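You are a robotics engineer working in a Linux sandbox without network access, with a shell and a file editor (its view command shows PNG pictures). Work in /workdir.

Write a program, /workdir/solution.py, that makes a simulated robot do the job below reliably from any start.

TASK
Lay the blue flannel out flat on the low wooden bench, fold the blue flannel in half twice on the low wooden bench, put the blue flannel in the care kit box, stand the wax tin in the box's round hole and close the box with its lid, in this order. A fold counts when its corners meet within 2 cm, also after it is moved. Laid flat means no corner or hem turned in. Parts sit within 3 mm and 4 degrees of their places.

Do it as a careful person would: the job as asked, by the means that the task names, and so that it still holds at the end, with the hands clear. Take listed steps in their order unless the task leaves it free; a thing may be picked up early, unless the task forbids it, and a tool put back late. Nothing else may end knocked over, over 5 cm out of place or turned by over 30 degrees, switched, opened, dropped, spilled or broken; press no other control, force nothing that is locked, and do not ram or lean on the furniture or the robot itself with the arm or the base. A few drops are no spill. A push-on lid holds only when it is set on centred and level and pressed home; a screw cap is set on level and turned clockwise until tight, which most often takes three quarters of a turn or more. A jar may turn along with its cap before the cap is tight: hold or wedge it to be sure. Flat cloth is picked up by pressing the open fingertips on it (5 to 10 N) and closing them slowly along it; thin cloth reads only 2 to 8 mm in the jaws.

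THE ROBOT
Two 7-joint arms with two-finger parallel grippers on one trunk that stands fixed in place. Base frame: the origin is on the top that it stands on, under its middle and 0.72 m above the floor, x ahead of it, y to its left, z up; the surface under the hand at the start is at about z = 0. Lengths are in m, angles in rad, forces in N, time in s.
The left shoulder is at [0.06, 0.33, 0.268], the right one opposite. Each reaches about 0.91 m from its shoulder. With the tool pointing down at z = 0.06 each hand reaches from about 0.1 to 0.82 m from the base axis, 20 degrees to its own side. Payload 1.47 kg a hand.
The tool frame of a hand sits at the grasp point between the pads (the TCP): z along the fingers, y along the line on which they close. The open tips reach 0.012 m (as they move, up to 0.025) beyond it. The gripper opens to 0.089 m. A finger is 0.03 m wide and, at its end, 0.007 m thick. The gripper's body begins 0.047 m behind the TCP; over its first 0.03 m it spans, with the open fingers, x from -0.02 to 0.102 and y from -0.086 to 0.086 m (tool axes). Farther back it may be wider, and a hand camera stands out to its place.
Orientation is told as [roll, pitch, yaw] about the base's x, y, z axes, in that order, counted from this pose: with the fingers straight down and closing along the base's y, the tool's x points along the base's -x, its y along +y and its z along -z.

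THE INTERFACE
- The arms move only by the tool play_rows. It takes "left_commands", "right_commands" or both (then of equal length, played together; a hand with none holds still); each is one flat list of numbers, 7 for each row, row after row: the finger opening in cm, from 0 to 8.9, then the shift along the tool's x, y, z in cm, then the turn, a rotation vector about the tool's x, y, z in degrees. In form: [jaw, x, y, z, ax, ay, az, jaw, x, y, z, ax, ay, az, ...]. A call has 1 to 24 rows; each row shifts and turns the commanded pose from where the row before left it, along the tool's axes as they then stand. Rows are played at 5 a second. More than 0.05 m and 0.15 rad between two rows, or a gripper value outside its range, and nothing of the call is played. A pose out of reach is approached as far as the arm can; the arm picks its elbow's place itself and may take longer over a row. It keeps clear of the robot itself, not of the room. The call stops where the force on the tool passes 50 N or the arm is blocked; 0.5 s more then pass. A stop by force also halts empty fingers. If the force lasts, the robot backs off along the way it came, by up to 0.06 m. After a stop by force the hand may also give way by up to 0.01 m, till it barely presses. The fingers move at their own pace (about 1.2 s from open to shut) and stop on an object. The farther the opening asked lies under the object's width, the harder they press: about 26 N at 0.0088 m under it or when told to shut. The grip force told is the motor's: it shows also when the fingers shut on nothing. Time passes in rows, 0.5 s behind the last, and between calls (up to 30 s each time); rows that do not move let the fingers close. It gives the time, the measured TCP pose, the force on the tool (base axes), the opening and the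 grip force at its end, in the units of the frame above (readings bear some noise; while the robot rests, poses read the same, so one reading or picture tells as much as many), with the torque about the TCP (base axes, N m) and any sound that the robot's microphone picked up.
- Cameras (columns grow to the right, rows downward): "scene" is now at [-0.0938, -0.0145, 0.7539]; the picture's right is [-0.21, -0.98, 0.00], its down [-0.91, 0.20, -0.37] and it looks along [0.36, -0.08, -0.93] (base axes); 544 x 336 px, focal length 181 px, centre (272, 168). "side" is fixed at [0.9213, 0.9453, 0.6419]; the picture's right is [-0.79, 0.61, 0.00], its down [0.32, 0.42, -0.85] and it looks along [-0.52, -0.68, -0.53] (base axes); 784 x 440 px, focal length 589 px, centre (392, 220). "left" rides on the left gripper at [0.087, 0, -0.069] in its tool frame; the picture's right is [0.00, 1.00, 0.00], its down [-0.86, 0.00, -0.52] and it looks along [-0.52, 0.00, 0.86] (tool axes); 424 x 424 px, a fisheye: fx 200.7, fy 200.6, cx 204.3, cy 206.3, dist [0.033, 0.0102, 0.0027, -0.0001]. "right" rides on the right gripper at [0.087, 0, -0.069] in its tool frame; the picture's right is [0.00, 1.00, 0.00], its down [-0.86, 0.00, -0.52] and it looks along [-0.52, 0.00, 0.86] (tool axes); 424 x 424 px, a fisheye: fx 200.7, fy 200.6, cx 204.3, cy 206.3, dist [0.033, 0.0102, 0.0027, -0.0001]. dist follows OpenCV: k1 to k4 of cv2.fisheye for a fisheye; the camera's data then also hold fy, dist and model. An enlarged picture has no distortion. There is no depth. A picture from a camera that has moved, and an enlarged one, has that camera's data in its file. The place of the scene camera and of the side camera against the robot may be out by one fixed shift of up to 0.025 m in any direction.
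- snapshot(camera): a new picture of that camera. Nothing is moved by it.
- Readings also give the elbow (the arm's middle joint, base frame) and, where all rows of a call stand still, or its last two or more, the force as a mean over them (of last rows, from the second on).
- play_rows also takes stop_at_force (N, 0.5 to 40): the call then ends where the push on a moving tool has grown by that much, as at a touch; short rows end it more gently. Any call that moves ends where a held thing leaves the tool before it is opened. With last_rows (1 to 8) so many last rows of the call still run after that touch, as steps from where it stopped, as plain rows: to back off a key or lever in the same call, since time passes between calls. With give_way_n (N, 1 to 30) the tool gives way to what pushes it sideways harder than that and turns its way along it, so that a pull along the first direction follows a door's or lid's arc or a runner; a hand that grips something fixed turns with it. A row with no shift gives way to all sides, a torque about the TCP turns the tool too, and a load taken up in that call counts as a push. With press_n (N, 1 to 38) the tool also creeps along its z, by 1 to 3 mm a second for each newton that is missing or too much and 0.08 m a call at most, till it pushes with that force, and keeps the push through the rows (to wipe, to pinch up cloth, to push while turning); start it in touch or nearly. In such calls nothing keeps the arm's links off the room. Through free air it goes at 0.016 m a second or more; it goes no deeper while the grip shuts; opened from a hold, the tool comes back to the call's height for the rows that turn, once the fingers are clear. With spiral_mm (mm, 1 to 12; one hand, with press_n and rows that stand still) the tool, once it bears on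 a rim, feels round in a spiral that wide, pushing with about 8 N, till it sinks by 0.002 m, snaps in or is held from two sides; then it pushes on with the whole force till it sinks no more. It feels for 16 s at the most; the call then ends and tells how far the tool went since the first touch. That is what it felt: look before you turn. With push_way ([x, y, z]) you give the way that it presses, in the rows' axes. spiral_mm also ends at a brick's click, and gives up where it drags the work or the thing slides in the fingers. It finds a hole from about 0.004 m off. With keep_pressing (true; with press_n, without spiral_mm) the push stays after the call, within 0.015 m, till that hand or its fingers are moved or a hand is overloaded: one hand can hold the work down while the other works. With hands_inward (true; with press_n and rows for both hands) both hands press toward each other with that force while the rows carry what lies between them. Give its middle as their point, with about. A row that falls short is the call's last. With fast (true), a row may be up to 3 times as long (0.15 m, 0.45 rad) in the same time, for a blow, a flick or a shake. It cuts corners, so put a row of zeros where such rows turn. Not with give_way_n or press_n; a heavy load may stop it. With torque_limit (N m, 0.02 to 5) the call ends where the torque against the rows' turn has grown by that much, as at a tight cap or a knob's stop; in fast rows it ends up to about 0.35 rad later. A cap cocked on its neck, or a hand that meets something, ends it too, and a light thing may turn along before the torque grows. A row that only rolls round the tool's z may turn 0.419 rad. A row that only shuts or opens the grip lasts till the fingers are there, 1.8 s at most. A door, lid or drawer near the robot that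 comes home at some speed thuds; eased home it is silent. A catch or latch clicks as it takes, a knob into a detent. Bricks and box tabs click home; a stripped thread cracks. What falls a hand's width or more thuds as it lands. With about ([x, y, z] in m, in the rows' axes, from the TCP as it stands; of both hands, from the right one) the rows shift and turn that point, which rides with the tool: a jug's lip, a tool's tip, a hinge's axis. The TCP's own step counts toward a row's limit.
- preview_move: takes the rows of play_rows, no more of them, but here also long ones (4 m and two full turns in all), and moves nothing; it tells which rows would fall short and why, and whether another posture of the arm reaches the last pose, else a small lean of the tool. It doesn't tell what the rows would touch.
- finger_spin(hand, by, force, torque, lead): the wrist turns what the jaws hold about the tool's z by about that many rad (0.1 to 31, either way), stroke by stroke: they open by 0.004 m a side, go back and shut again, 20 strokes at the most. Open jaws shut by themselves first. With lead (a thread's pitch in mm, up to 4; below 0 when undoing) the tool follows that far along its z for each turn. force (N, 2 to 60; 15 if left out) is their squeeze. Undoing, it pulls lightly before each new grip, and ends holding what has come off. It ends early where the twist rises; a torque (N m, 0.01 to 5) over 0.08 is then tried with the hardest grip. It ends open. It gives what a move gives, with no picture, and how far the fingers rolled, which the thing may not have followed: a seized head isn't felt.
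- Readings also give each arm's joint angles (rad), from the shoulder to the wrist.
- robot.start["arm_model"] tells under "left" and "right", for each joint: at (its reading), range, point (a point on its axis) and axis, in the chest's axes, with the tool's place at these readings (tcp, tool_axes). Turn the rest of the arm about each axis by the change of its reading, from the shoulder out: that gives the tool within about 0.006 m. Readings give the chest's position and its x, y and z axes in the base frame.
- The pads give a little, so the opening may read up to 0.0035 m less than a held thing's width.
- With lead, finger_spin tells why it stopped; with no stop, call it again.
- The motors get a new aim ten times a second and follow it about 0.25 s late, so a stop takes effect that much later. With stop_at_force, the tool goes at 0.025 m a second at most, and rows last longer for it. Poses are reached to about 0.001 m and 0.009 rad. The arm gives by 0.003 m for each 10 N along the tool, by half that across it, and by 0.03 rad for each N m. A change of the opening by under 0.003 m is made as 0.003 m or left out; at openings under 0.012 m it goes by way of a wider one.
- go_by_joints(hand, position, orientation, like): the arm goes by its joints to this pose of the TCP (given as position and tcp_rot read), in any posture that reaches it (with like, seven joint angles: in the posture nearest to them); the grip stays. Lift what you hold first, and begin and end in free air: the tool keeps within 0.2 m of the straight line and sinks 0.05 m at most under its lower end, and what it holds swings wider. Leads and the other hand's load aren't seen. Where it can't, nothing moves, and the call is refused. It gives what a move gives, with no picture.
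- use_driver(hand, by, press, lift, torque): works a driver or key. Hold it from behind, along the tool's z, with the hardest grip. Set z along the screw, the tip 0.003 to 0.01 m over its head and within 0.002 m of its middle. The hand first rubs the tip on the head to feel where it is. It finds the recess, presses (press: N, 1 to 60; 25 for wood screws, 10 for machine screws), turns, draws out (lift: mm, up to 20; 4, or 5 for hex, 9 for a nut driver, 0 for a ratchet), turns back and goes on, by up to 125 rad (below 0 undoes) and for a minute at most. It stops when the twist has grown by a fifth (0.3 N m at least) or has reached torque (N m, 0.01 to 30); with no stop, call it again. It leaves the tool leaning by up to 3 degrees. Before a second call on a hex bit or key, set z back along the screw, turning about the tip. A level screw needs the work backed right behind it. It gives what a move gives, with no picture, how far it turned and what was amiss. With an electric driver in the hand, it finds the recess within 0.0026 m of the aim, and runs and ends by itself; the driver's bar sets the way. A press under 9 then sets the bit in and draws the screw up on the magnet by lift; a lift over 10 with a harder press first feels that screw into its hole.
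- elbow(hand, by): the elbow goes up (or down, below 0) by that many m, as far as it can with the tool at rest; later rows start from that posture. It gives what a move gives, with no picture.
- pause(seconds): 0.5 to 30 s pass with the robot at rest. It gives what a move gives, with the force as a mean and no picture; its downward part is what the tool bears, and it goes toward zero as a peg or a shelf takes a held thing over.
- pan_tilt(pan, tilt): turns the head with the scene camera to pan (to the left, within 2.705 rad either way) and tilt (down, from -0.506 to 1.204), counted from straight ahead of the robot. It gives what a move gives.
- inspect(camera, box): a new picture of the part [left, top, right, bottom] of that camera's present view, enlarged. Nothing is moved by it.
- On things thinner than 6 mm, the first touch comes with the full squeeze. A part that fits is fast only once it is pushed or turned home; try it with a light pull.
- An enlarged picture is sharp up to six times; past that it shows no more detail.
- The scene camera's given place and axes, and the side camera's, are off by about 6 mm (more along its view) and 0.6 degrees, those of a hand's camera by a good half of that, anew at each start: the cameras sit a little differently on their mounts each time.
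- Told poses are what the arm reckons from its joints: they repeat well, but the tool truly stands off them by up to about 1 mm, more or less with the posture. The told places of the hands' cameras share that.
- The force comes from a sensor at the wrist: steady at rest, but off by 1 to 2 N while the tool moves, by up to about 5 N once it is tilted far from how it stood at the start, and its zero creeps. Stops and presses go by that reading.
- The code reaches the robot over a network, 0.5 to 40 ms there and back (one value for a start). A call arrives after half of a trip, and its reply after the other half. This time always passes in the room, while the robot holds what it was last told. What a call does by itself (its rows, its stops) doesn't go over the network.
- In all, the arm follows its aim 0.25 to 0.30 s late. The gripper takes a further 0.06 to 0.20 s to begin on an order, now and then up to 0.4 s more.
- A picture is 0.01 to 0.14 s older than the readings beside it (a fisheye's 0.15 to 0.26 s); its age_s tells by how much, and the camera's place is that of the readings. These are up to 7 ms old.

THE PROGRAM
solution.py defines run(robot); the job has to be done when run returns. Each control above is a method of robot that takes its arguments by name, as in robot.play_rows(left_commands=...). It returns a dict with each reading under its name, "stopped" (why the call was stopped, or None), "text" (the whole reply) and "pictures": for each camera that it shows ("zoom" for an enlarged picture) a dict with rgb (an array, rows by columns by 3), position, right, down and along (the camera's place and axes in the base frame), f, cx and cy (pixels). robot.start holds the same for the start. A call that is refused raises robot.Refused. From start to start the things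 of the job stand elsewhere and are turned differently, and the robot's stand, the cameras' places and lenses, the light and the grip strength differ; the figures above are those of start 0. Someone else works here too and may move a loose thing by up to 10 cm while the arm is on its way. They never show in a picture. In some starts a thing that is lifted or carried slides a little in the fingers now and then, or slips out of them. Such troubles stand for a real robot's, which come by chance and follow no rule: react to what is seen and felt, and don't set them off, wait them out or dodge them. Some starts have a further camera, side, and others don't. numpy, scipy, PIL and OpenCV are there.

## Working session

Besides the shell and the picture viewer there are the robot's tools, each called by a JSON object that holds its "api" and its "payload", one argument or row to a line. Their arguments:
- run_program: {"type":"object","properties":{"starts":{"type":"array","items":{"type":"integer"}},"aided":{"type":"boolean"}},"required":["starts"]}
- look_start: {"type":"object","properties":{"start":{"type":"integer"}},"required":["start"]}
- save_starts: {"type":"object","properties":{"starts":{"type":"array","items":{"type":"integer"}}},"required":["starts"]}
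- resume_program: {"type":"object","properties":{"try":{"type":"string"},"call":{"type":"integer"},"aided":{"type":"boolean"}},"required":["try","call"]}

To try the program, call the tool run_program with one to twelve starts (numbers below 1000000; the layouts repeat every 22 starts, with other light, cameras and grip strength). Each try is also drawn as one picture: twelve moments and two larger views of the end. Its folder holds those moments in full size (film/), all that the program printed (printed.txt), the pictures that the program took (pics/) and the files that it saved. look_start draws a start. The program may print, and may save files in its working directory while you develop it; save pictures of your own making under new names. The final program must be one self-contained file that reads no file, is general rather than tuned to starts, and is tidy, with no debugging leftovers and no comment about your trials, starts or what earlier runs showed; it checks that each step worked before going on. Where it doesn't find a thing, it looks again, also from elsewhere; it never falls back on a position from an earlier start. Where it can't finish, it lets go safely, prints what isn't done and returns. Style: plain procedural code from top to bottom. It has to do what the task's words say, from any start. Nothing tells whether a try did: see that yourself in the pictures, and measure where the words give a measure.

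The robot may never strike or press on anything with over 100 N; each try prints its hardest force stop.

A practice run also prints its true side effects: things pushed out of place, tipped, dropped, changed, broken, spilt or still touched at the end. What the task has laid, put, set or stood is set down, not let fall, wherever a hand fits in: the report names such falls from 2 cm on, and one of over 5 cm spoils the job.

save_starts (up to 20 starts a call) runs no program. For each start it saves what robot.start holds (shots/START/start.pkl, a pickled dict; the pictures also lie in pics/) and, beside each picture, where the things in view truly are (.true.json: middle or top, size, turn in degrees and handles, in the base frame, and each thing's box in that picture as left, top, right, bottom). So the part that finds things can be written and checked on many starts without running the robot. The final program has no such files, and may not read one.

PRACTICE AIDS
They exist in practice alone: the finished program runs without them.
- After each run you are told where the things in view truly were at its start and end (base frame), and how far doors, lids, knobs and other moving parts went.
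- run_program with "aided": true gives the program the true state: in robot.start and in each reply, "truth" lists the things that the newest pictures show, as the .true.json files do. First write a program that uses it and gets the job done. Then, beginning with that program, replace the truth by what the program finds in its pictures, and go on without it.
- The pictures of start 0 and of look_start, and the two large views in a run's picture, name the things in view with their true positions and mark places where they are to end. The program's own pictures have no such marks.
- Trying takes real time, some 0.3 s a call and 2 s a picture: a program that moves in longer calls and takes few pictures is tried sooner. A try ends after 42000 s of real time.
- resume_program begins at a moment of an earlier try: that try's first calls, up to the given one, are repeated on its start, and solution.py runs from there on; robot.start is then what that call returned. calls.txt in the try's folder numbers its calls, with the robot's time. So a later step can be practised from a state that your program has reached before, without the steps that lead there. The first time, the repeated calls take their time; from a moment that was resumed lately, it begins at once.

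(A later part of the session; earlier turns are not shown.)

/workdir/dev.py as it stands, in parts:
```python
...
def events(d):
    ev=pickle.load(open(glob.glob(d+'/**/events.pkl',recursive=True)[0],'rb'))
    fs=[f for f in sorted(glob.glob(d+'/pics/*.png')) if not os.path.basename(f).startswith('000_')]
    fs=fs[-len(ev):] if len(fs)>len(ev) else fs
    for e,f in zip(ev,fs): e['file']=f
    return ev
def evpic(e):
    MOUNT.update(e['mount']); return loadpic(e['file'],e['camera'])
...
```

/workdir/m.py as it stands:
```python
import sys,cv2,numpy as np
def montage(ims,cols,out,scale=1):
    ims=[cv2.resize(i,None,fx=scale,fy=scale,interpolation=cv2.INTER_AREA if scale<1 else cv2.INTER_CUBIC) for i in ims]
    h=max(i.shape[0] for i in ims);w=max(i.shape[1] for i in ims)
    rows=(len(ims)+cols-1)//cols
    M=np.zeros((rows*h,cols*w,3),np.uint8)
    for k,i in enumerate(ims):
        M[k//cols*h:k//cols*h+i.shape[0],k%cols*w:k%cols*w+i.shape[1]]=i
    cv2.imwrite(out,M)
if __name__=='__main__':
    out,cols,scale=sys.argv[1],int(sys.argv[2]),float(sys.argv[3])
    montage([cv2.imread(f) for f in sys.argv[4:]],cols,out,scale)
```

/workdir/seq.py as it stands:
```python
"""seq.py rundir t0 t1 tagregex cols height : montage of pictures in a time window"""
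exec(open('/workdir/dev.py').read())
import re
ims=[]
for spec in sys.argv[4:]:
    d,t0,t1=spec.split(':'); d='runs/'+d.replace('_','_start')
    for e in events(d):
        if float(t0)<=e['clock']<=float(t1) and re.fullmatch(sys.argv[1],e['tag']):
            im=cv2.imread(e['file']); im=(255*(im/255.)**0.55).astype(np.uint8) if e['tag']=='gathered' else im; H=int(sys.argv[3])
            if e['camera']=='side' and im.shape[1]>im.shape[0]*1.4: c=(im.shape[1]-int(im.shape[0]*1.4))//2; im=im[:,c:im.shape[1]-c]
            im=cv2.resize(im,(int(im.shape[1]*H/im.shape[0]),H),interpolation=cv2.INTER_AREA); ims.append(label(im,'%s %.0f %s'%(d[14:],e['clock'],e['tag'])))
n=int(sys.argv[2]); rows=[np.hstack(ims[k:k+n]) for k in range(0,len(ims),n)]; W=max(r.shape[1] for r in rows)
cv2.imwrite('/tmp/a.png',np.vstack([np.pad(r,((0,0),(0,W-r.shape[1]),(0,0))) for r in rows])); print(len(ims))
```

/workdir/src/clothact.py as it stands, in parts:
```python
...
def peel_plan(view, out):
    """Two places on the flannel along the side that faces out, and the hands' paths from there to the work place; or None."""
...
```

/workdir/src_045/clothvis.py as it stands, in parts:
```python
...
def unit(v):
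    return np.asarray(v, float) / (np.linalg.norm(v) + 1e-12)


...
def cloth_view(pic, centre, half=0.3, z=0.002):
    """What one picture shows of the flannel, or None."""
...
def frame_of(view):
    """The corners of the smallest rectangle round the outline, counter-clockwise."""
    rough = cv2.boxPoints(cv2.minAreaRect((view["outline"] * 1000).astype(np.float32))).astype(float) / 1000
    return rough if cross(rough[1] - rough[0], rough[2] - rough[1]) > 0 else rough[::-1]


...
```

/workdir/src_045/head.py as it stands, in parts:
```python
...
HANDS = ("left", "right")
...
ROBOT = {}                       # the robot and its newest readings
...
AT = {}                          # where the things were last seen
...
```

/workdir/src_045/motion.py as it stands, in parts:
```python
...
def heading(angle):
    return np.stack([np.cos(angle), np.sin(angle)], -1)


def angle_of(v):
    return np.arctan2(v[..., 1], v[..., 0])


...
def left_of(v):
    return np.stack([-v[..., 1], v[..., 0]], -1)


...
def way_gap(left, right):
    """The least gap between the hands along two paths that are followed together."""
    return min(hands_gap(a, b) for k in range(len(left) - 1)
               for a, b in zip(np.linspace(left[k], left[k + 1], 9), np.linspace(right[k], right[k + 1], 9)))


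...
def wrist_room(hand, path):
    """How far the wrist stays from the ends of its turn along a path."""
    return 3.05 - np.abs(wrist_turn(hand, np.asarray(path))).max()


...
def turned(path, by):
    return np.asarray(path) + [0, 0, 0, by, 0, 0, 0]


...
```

View /tmp/a.png

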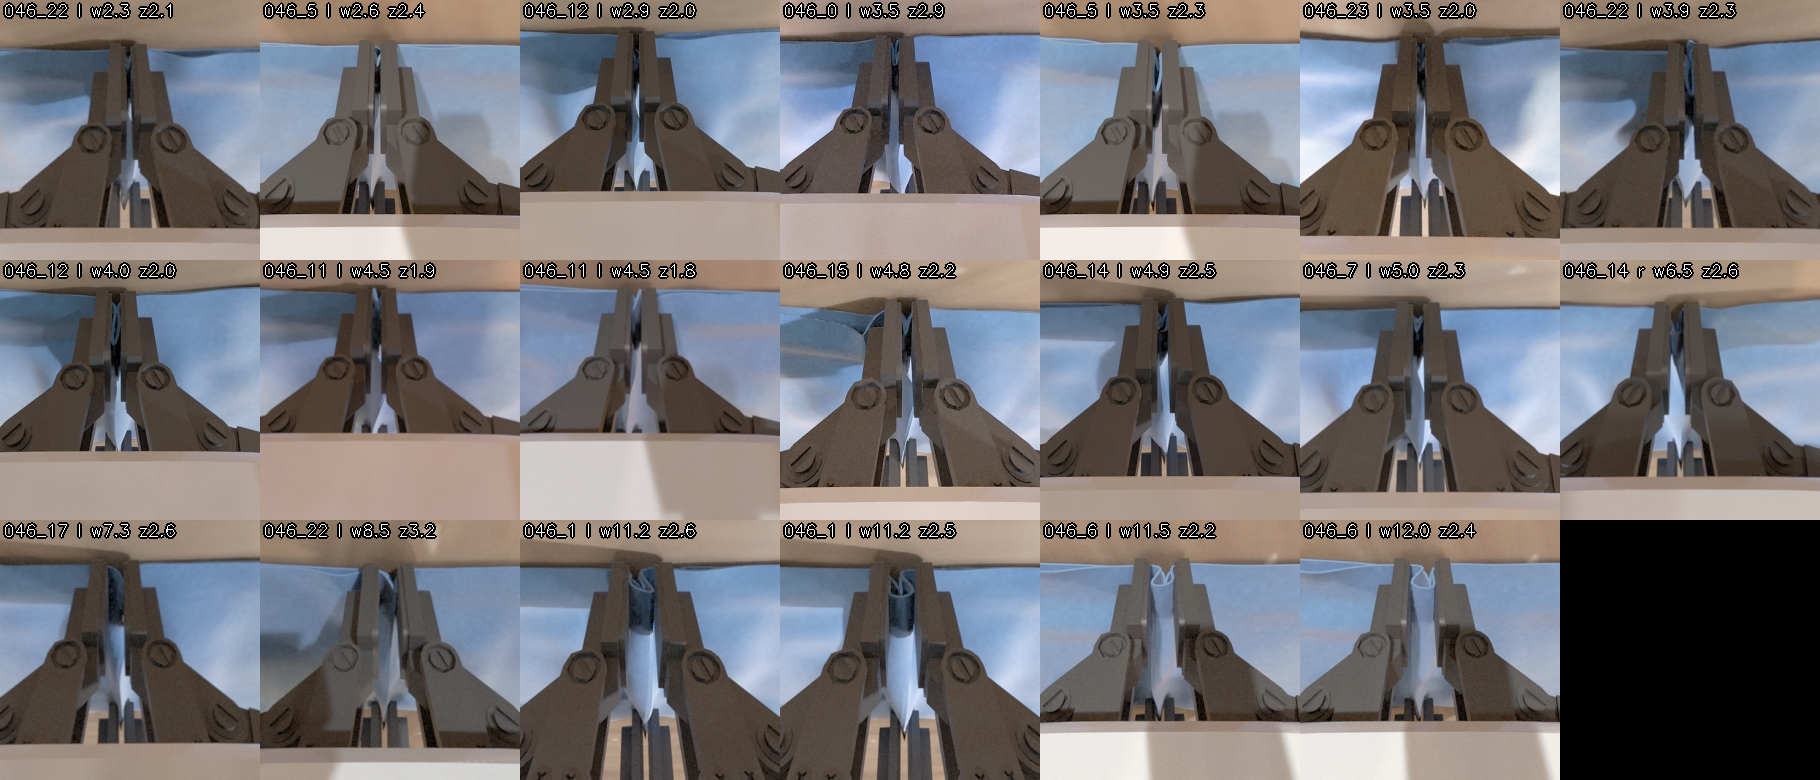

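```bash
cd /workdir; grep -h "work place" runs/046_start{1,11,12,22,5,6}/log.txt | cut -c1-130 | sed 's/^\[[^]]*\]//' | sort | uniq -c | sort -rn | head -20; grep -n "fell short\|landing" runs/046_start5/log.txt | cut -c1-700; grep -A14 "fold paths" runs/046_start5/log.txt | tail -16 | cut -c1-150; grep "landing" runs/046_start12/log.txt runs/046_start6/log.txt runs/046_start11/log.txt| cut -c1-200
```

```text
      4  work place [0.38 0.17] [0.7071 0.7071] room 0.022905078116379006 arms 0.017589837758936883
      4  work place [0.36 0.12] [0.7071 0.7071] room 0.022804083787587207 arms 0.048123948306302955
      3  work place [0.4  0.16] [0.7071 0.7071] room 0.015574030976707634 arms 0.030519336454507218
      3  work place [0.39 0.15] [0.7071 0.7071] room 0.02814733409960546 arms 0.036023867380463925
      3  work place [0.38 0.15] [0.7071 0.7071] room 0.031105562107026655 arms 0.03336862076124686
      3  work place [0.36 0.12] [0.7071 0.7071] room 0.02259042817455277 arms 0.048123948306302955
      3  work place [0.36 0.08] [0.7071 0.7071] room 0.04863596053895988 arms 0.029933126937824267
      2  work place [0.48 0.08] [0.7071 0.7071] room 0.015374056665413527 arms 0.05285155456303192
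      1  work place [0.47 0.06] [0.7071 0.7071] room 0.031105562107026682 arms 0.05411179128442689
      1  work place [0.47 0.06] [0.7071 0.7071] room 0.030296504757783588 arms 0.05411179128442689
      1  work place [0.45 0.  ] [0.7071 0.7071] room 0.04290393455270622 arms 0.04465808164829865
      1  work place [0.43 0.05] [0.7071 0.7071] room 0.02235936918602921 arms 0.05203875011202208
      1  work place [0.43 0.05] [0.7071 0.7071] room 0.02226539768854613 arms 0.05203875011202208
      1  work place [0.41 0.12] [0.6088 0.7934] room 0.016786034338444313 arms 0.007041068575543485
      1  work place [0.41 0.12] [0.6088 0.7934] room 0.016754057496367 arms 0.007041068575543485
      1  work place [0.39 0.15] [0.7071 0.7071] room 0.028020166275493807 arms 0.036023867380463925
30:[ 169.9  1161] landing [0.38 0.1 ] way -54 turn -7 [0.011  0.0257 0.045 ] 0.022
90:[ 329.9  2533] landing [0.42 0.05] way -158 turn 67 [0.0132 0.1546 0.0095] 0.025
119:[ 374.9  2940] landing [ 0.43 -0.03] way 104 turn -7 [-0.0082  0.0736 -0.0077] 0.019
150:[ 417.9  3536] fell short left [ 0.5243 -0.1504  0.1525 -2.9038  0.      0.      0.    ] clock: 417.9
186:<run_path>.Trouble: the left hand fell short
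233:   g57 l3.5/r5.1 sym-124,106,116,-136 !! the left hand fell short 
--
[ 374.9  2940] fold paths {'left': array([[ 0.4741,  0.0733,  0.008 , -2.7729,  0.    ,  0.    ,  0.051 ],
       [ 0.4741,  0.0733,  0.1525, -2.7729,  0.    ,  0.    ,  0.    ],
       [ 0.4983, -0.0388,  0.1525, -2.8384,  0.    ,  0.    ,  0.    ],
       [ 0.5223, -0.1509,  0.1525, -2.9038,  0.    ,  0.    ,  0.    ],
       [ 0.5011, -0.0634,  0.1085, -2.9038, -0.1604, -0.0389,  0.    ],
       [ 0.4802,  0.0226,  0.0224, -2.9038, -0.5345, -0.1296,  0.    ],
       [ 0.4743,  0.0469,  0.0114, -2.9038, -0.5345, -0.1296,  0.    ]]), 'right': array([[ 0.3599,  0.0292,  0.012 ,  0.3687,  0.0901, -0.2332,  0.04
       [ 0.3599,  0.0292,  0.1525,  0.3687,  0.0901, -0.2332,  0.    ],
       [ 0.3815, -0.0753,  0.1525,  0.3032,  0.0747, -0.2386,  0.    ],
       [ 0.4033, -0.1797,  0.1525,  0.2378,  0.0589, -0.243 ,  0.    ],
       [ 0.3821, -0.0923,  0.1085,  0.2586, -0.0978, -0.2821,  0.    ],
       [ 0.3613, -0.0063,  0.0224,  0.3087, -0.461 , -0.3822,  0.    ],
       [ 0.3554,  0.018 ,  0.0114,  0.3087, -0.461 , -0.3822,  0.    ]])} 0.036503794148200694
[ 386.2  3000] twist {'left': np.float64(-0.17087168189741014), 'right': np.float64(0.016535756970545188)}
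[ 387.6  3025] twist {'left': np.float64(-0.07398750307637919), 'right': np.float64(0.016534505893212054)}
runs/046_start12/log.txt:[ 183.0  1494] landing [0.41 0.1 ] way -61 turn -22 [0.0227 0.0631 0.0486] 0.025
runs/046_start12/log.txt:[ 221.7  1911] landing [0.39 0.07] way 6 turn -22 [0.054  0.0546 0.0326] 0.024
runs/046_start12/log.txt:[ 443.9  4484] landing [0.45 0.05] way -154 turn -15 [0.0459 0.2009 0.0371] 0.025
runs/046_start12/log.txt:[ 483.0  4757] landing [ 0.47 -0.07] way 99 turn -15 [-0.0077  0.1149 -0.0121] 0.021
runs/046_start6/log.txt:[ 468.0  3721] landing [0.46 0.09] way -151 turn 60 [0.0249 0.1814 0.0169] 0.022
runs/046_start6/log.txt:[ 513.3  4114] landing [0.35 0.09] way -77 turn -15 [ 0.0263  0.2004 -0.0093] 0.004
runs/046_start11/log.txt:[ 181.1  1383] landing [0.4  0.13] way -63 turn -22 [0.017  0.0499 0.018 ] 0.025
runs/046_start11/log.txt:[ 226.2  1916] landing [0.39 0.08] way 5 turn -22 [0.0233 0.0476 0.024 ] 0.024
runs/046_start11/log.txt:[ 430.9  4194] landing [0.44 0.05] way -156 turn 68 [0.0191 0.1891 0.027 ] 0.025
runs/046_start11/log.txt:[ 478.2  4525] landing [ 0.43 -0.01] way 106 turn -8 [-0.0073  0.1143 -0.0075] 0.018
```

```bash
cd /workdir; python3 seq.py 'zoom' 8 220 046_1:200:560 046_6:150:420 046_22:280:580 046_12:270:520 2>&1 | tail -3
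```

```text
31
```

View /tmp/a.png

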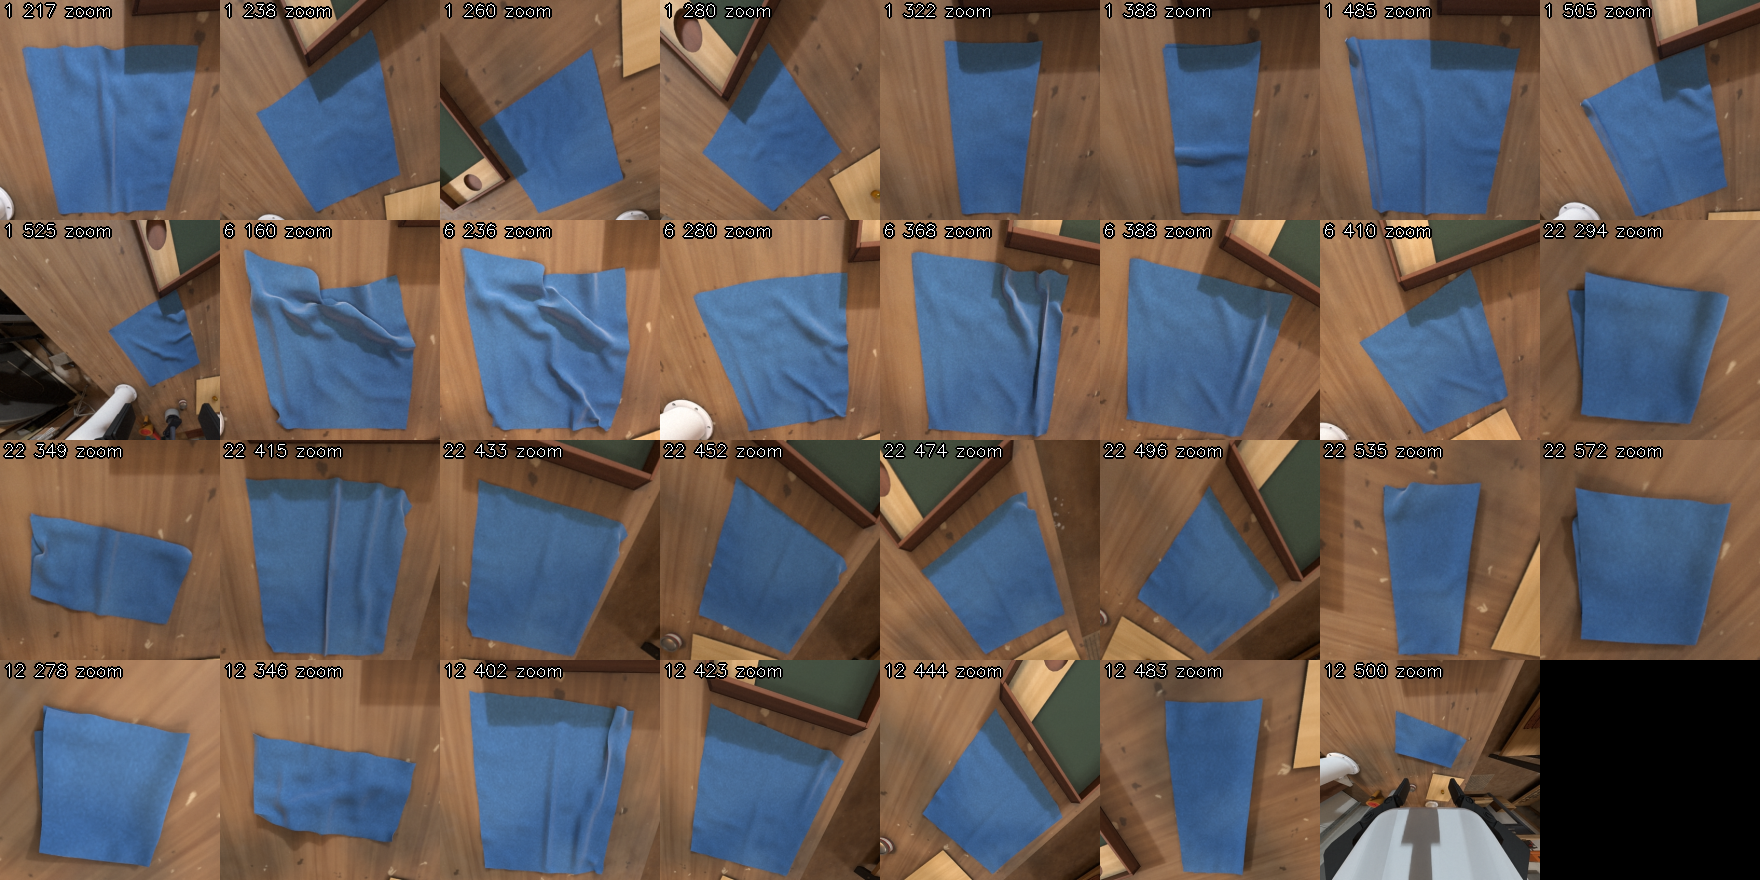

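```bash
cd /workdir; cat > /tmp/dbg2.py <<'E'
import sys,os,re
os.chdir('/workdir')
exec(open('/workdir/dev.py').read())
for f in ('find','clothact'): exec(open(f'/workdir/src/{f}.py').read())
STAT=[];V={}
def log(*a): pass
def setup(d,t):
    ev=events(d); e=[e for e in ev if e['tag']=='zoom' and abs(e['clock']-t)<2][0]
    allt={}
    for x in ev:
        if x['clock']<=e['clock']:
            for th in x['truth'] or []: allt[th['name']]=th
    for n,k in (('box','care kit box'),('lid','maple box lid'),('tin','red wax tin')):
        th=allt[k]; AT[n]=np.r_[th['centre'][:2],np.radians(th['yaw']),0,0,0]
    global measured
    measured=lambda h:e['pose'][h]
    ROBOT.update(left_grip_width=.08,right_grip_width=.08)
    return cloth_view(evpic(e),np.array(allt['blue flannel']['centre'][:2]))
if __name__=='__main__':
  o=best_turns
  def bt(paths):
    r=o(paths)
    gaps=[round(way_gap(paths['left'][k:k+2],paths['right'][k:k+2])*1000) for k in range(5)]
    wr=[round(float(max(wrist_room(h,turned(paths[h],2*n*np.pi)) for n in range(-3,3))),2) for h in HANDS]
    print('    ',bool(r),gaps,wr,'apart',np.linalg.norm(paths['left'][1][:2]-paths['right'][1][:2]).round(3), 'across',np.degrees(angle_of(paths['left'][1][:2]-paths['right'][1][:2])).round())
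    return r
  best_turns=bt
  for d,t,way in (('runs/046_start0',248,8),('runs/046_start23',260,3),('runs/045_start21',375,6),('runs/046_start22',294,3)):
    view=setup(d,t); print(d,view['centre'])
    sides=np.roll(frame_of(view),-1,0)-frame_of(view); outs=np.array([-left_of(unit(s)) for s in sides])
    k=(outs@heading(np.radians(way))).argmin(); print(np.degrees(angle_of(outs[k])),bool(peel_plan(view,outs[k])))
E
python3 /tmp/dbg2.py
```

```text
runs/046_start0 [0.3555 0.0498]
     False [37, 37, 37, 2, 6] [0.49, -0.65] apart 0.091 across 108.0
     False [30, 30, 30, 3, 7] [0.49, 0.86] apart 0.091 across 108.0
     False [30, 30, 30, -9, -7] [0.49, 0.06] apart 0.091 across 108.0
     False [30, 30, 30, -1, 10] [-1.03, -0.65] apart 0.091 across 108.0
     False [30, 30, 30, 4, 6] [1.82, -0.65] apart 0.091 across 108.0
     False [20, 20, 20, -5, 4] [-1.03, 0.86] apart 0.091 across 108.0
     False [-6, -6, -6, -27, -14] [-1.03, 0.06] apart 0.091 across 108.0
     False [-6, -6, -6, -12, -7] [1.82, 0.86] apart 0.091 across 108.0
     False [20, 20, 20, -10, -9] [1.82, 0.06] apart 0.091 across 108.0
-167.80473541009815 False
runs/046_start23 [0.3911 0.0896]
     False [36, 36, 36, 1, 3] [0.97, -0.65] apart 0.09 across 98.0
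     False [28, 28, 28, 2, 3] [0.97, 0.87] apart 0.09 across 98.0
     False [28, 28, 28, -6, -6] [0.97, 0.33] apart 0.09 across 98.0
     False [28, 28, 28, -1, 6] [-0.54, -0.65] apart 0.09 across 98.0
     False [28, 28, 28, 4, 4] [2.17, -0.65] apart 0.09 across 98.0
     False [19, 19, 19, -6, -1] [-0.54, 0.87] apart 0.09 across 98.0
     False [-8, -8, -8, -25, -14] [-0.54, 0.33] apart 0.09 across 98.0
     False [-8, -8, -8, -13, -10] [2.17, 0.87] apart 0.09 across 98.0
     False [19, 19, 19, -8, -8] [2.17, 0.33] apart 0.09 across 98.0
-180.0 False
runs/045_start21 [0.4361 0.0212]
     False [33, 33, 33, -2, 1] [0.83, -0.69] apart 0.087 across 100.0
     False [26, 26, 26, -1, -1] [0.83, 0.83] apart 0.087 across 100.0
     False [26, 26, 26, -7, -4] [0.83, 0.03] apart 0.087 across 100.0
     False [26, 26, 26, -6, 4] [-0.69, -0.69] apart 0.087 across 100.0
     False [26, 26, 26, 2, 3] [2.07, -0.69] apart 0.087 across 100.0
     False [17, 17, 17, -10, -4] [-0.69, 0.83] apart 0.087 across 100.0
     False [-11, -11, -11, -28, -15] [-0.69, 0.03] apart 0.087 across 100.0
     False [-11, -11, -11, -17, -13] [2.07, 0.83] apart 0.087 across 100.0
     False [17, 17, 17, -8, -7] [2.07, 0.03] apart 0.087 across 100.0
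-173.79467771447187 False
runs/046_start22 [0.3595 0.054 ]
     False [39, 39, 39, 8, 8] [0.97, -0.65] apart 0.093 across 92.0
     True [31, 31, 31, 8, 8] [0.97, 0.86] apart 0.093 across 92.0
176.11239899647617 True
```

```bash
cd /workdir; ls; wc -l src/*.py; cat build.py; cat ed.py
```

```text
build.py
bz.py
cfeat.py
cfit.py
corners028.pkl
cornerset.py
cornv.py
cpair.py
cs.py
curl.py
cview.py
cz.py
dev.py
dog.py
ed.py
f2acc.py
f2err.py
flatf.py
folderr.py
foldf.py
g1.py
g2.py
g3.py
gath.py
geo.py
gripv.py
heapv.py
inhand.py
j.py
lab.sh
lay.py
lidh.py
m.py
mkresume.py
mock.py
ov.py
pairf.py
phase.py
pics
pr.py
raw.py
runs
second.py
seq.py
shear.py
shots
sides.py
solution.py
src
src_027
src_028
src_029
src_032
src_033
src_037
src_038
src_039
src_040
src_043
src_044
src_045
st.sh
start0
strokez.py
t_fold.py
teasev.py
ten.py
tinf.py
tinh.py
tinv.py
tipd.py
tipe.py
tipf.py
tipg.py
tools_ov.py
tops.py
topv.py
v
zoomg.py
    90 src/base.py
   661 src/clothact.py
   197 src/clothvis.py
   126 src/devlog.py
    45 src/e1.py
    30 src/e2.py
   108 src/e3.py
    20 src/e4.py
   155 src/e5.py
    92 src/e6.py
    25 src/e7.py
    85 src/e8.py
    99 src/e9.py
   134 src/find.py
    24 src/head.py
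    28 src/l1.py
    44 src/l2.py
    34 src/l3.py
    86 src/l4.py
    73 src/l5.py
   310 src/motion.py
   149 src/plan.py
   213 src/rigid.py
   178 src/rigidact.py
    10 src/state.py
   125 src/vis.py
  3141 total
import sys,pickle,ast
main=sys.argv[1]; starts=[int(a) for a in sys.argv[2:]]
import os
parts=['head','devlog','vis','clothvis','motion','rigid','plan','find','clothact','rigidact']+(['state'] if main[0]=='l' else [])+[main]
s='\n'.join(open(f'/workdir/src/{p}.py').read() for p in parts)
s=s.replace('XORDER',str([pickle.load(open(f'/workdir/shots/{i}/start.pkl','rb'))['left_position'] for i in starts]))
s=s.replace('XVAR',os.environ.get('VAR','{}'))
ast.parse(s); open('/workdir/solution.py','w').write(s)
def sub(path, old, new, count=1):
    path='/workdir/src/'+path+'.py'; s=open(path).read()
    assert old in s, (path, old[:60])
    open(path,'w').write(s.replace(old,new,count))
def cut(path, start, end, new):
    path='/workdir/src/'+path+'.py'; s=open(path).read(); a=s.index(start); b=s.index(end,a) if end else len(s)
    open(path,'w').write(s[:a]+new+s[b:])
```

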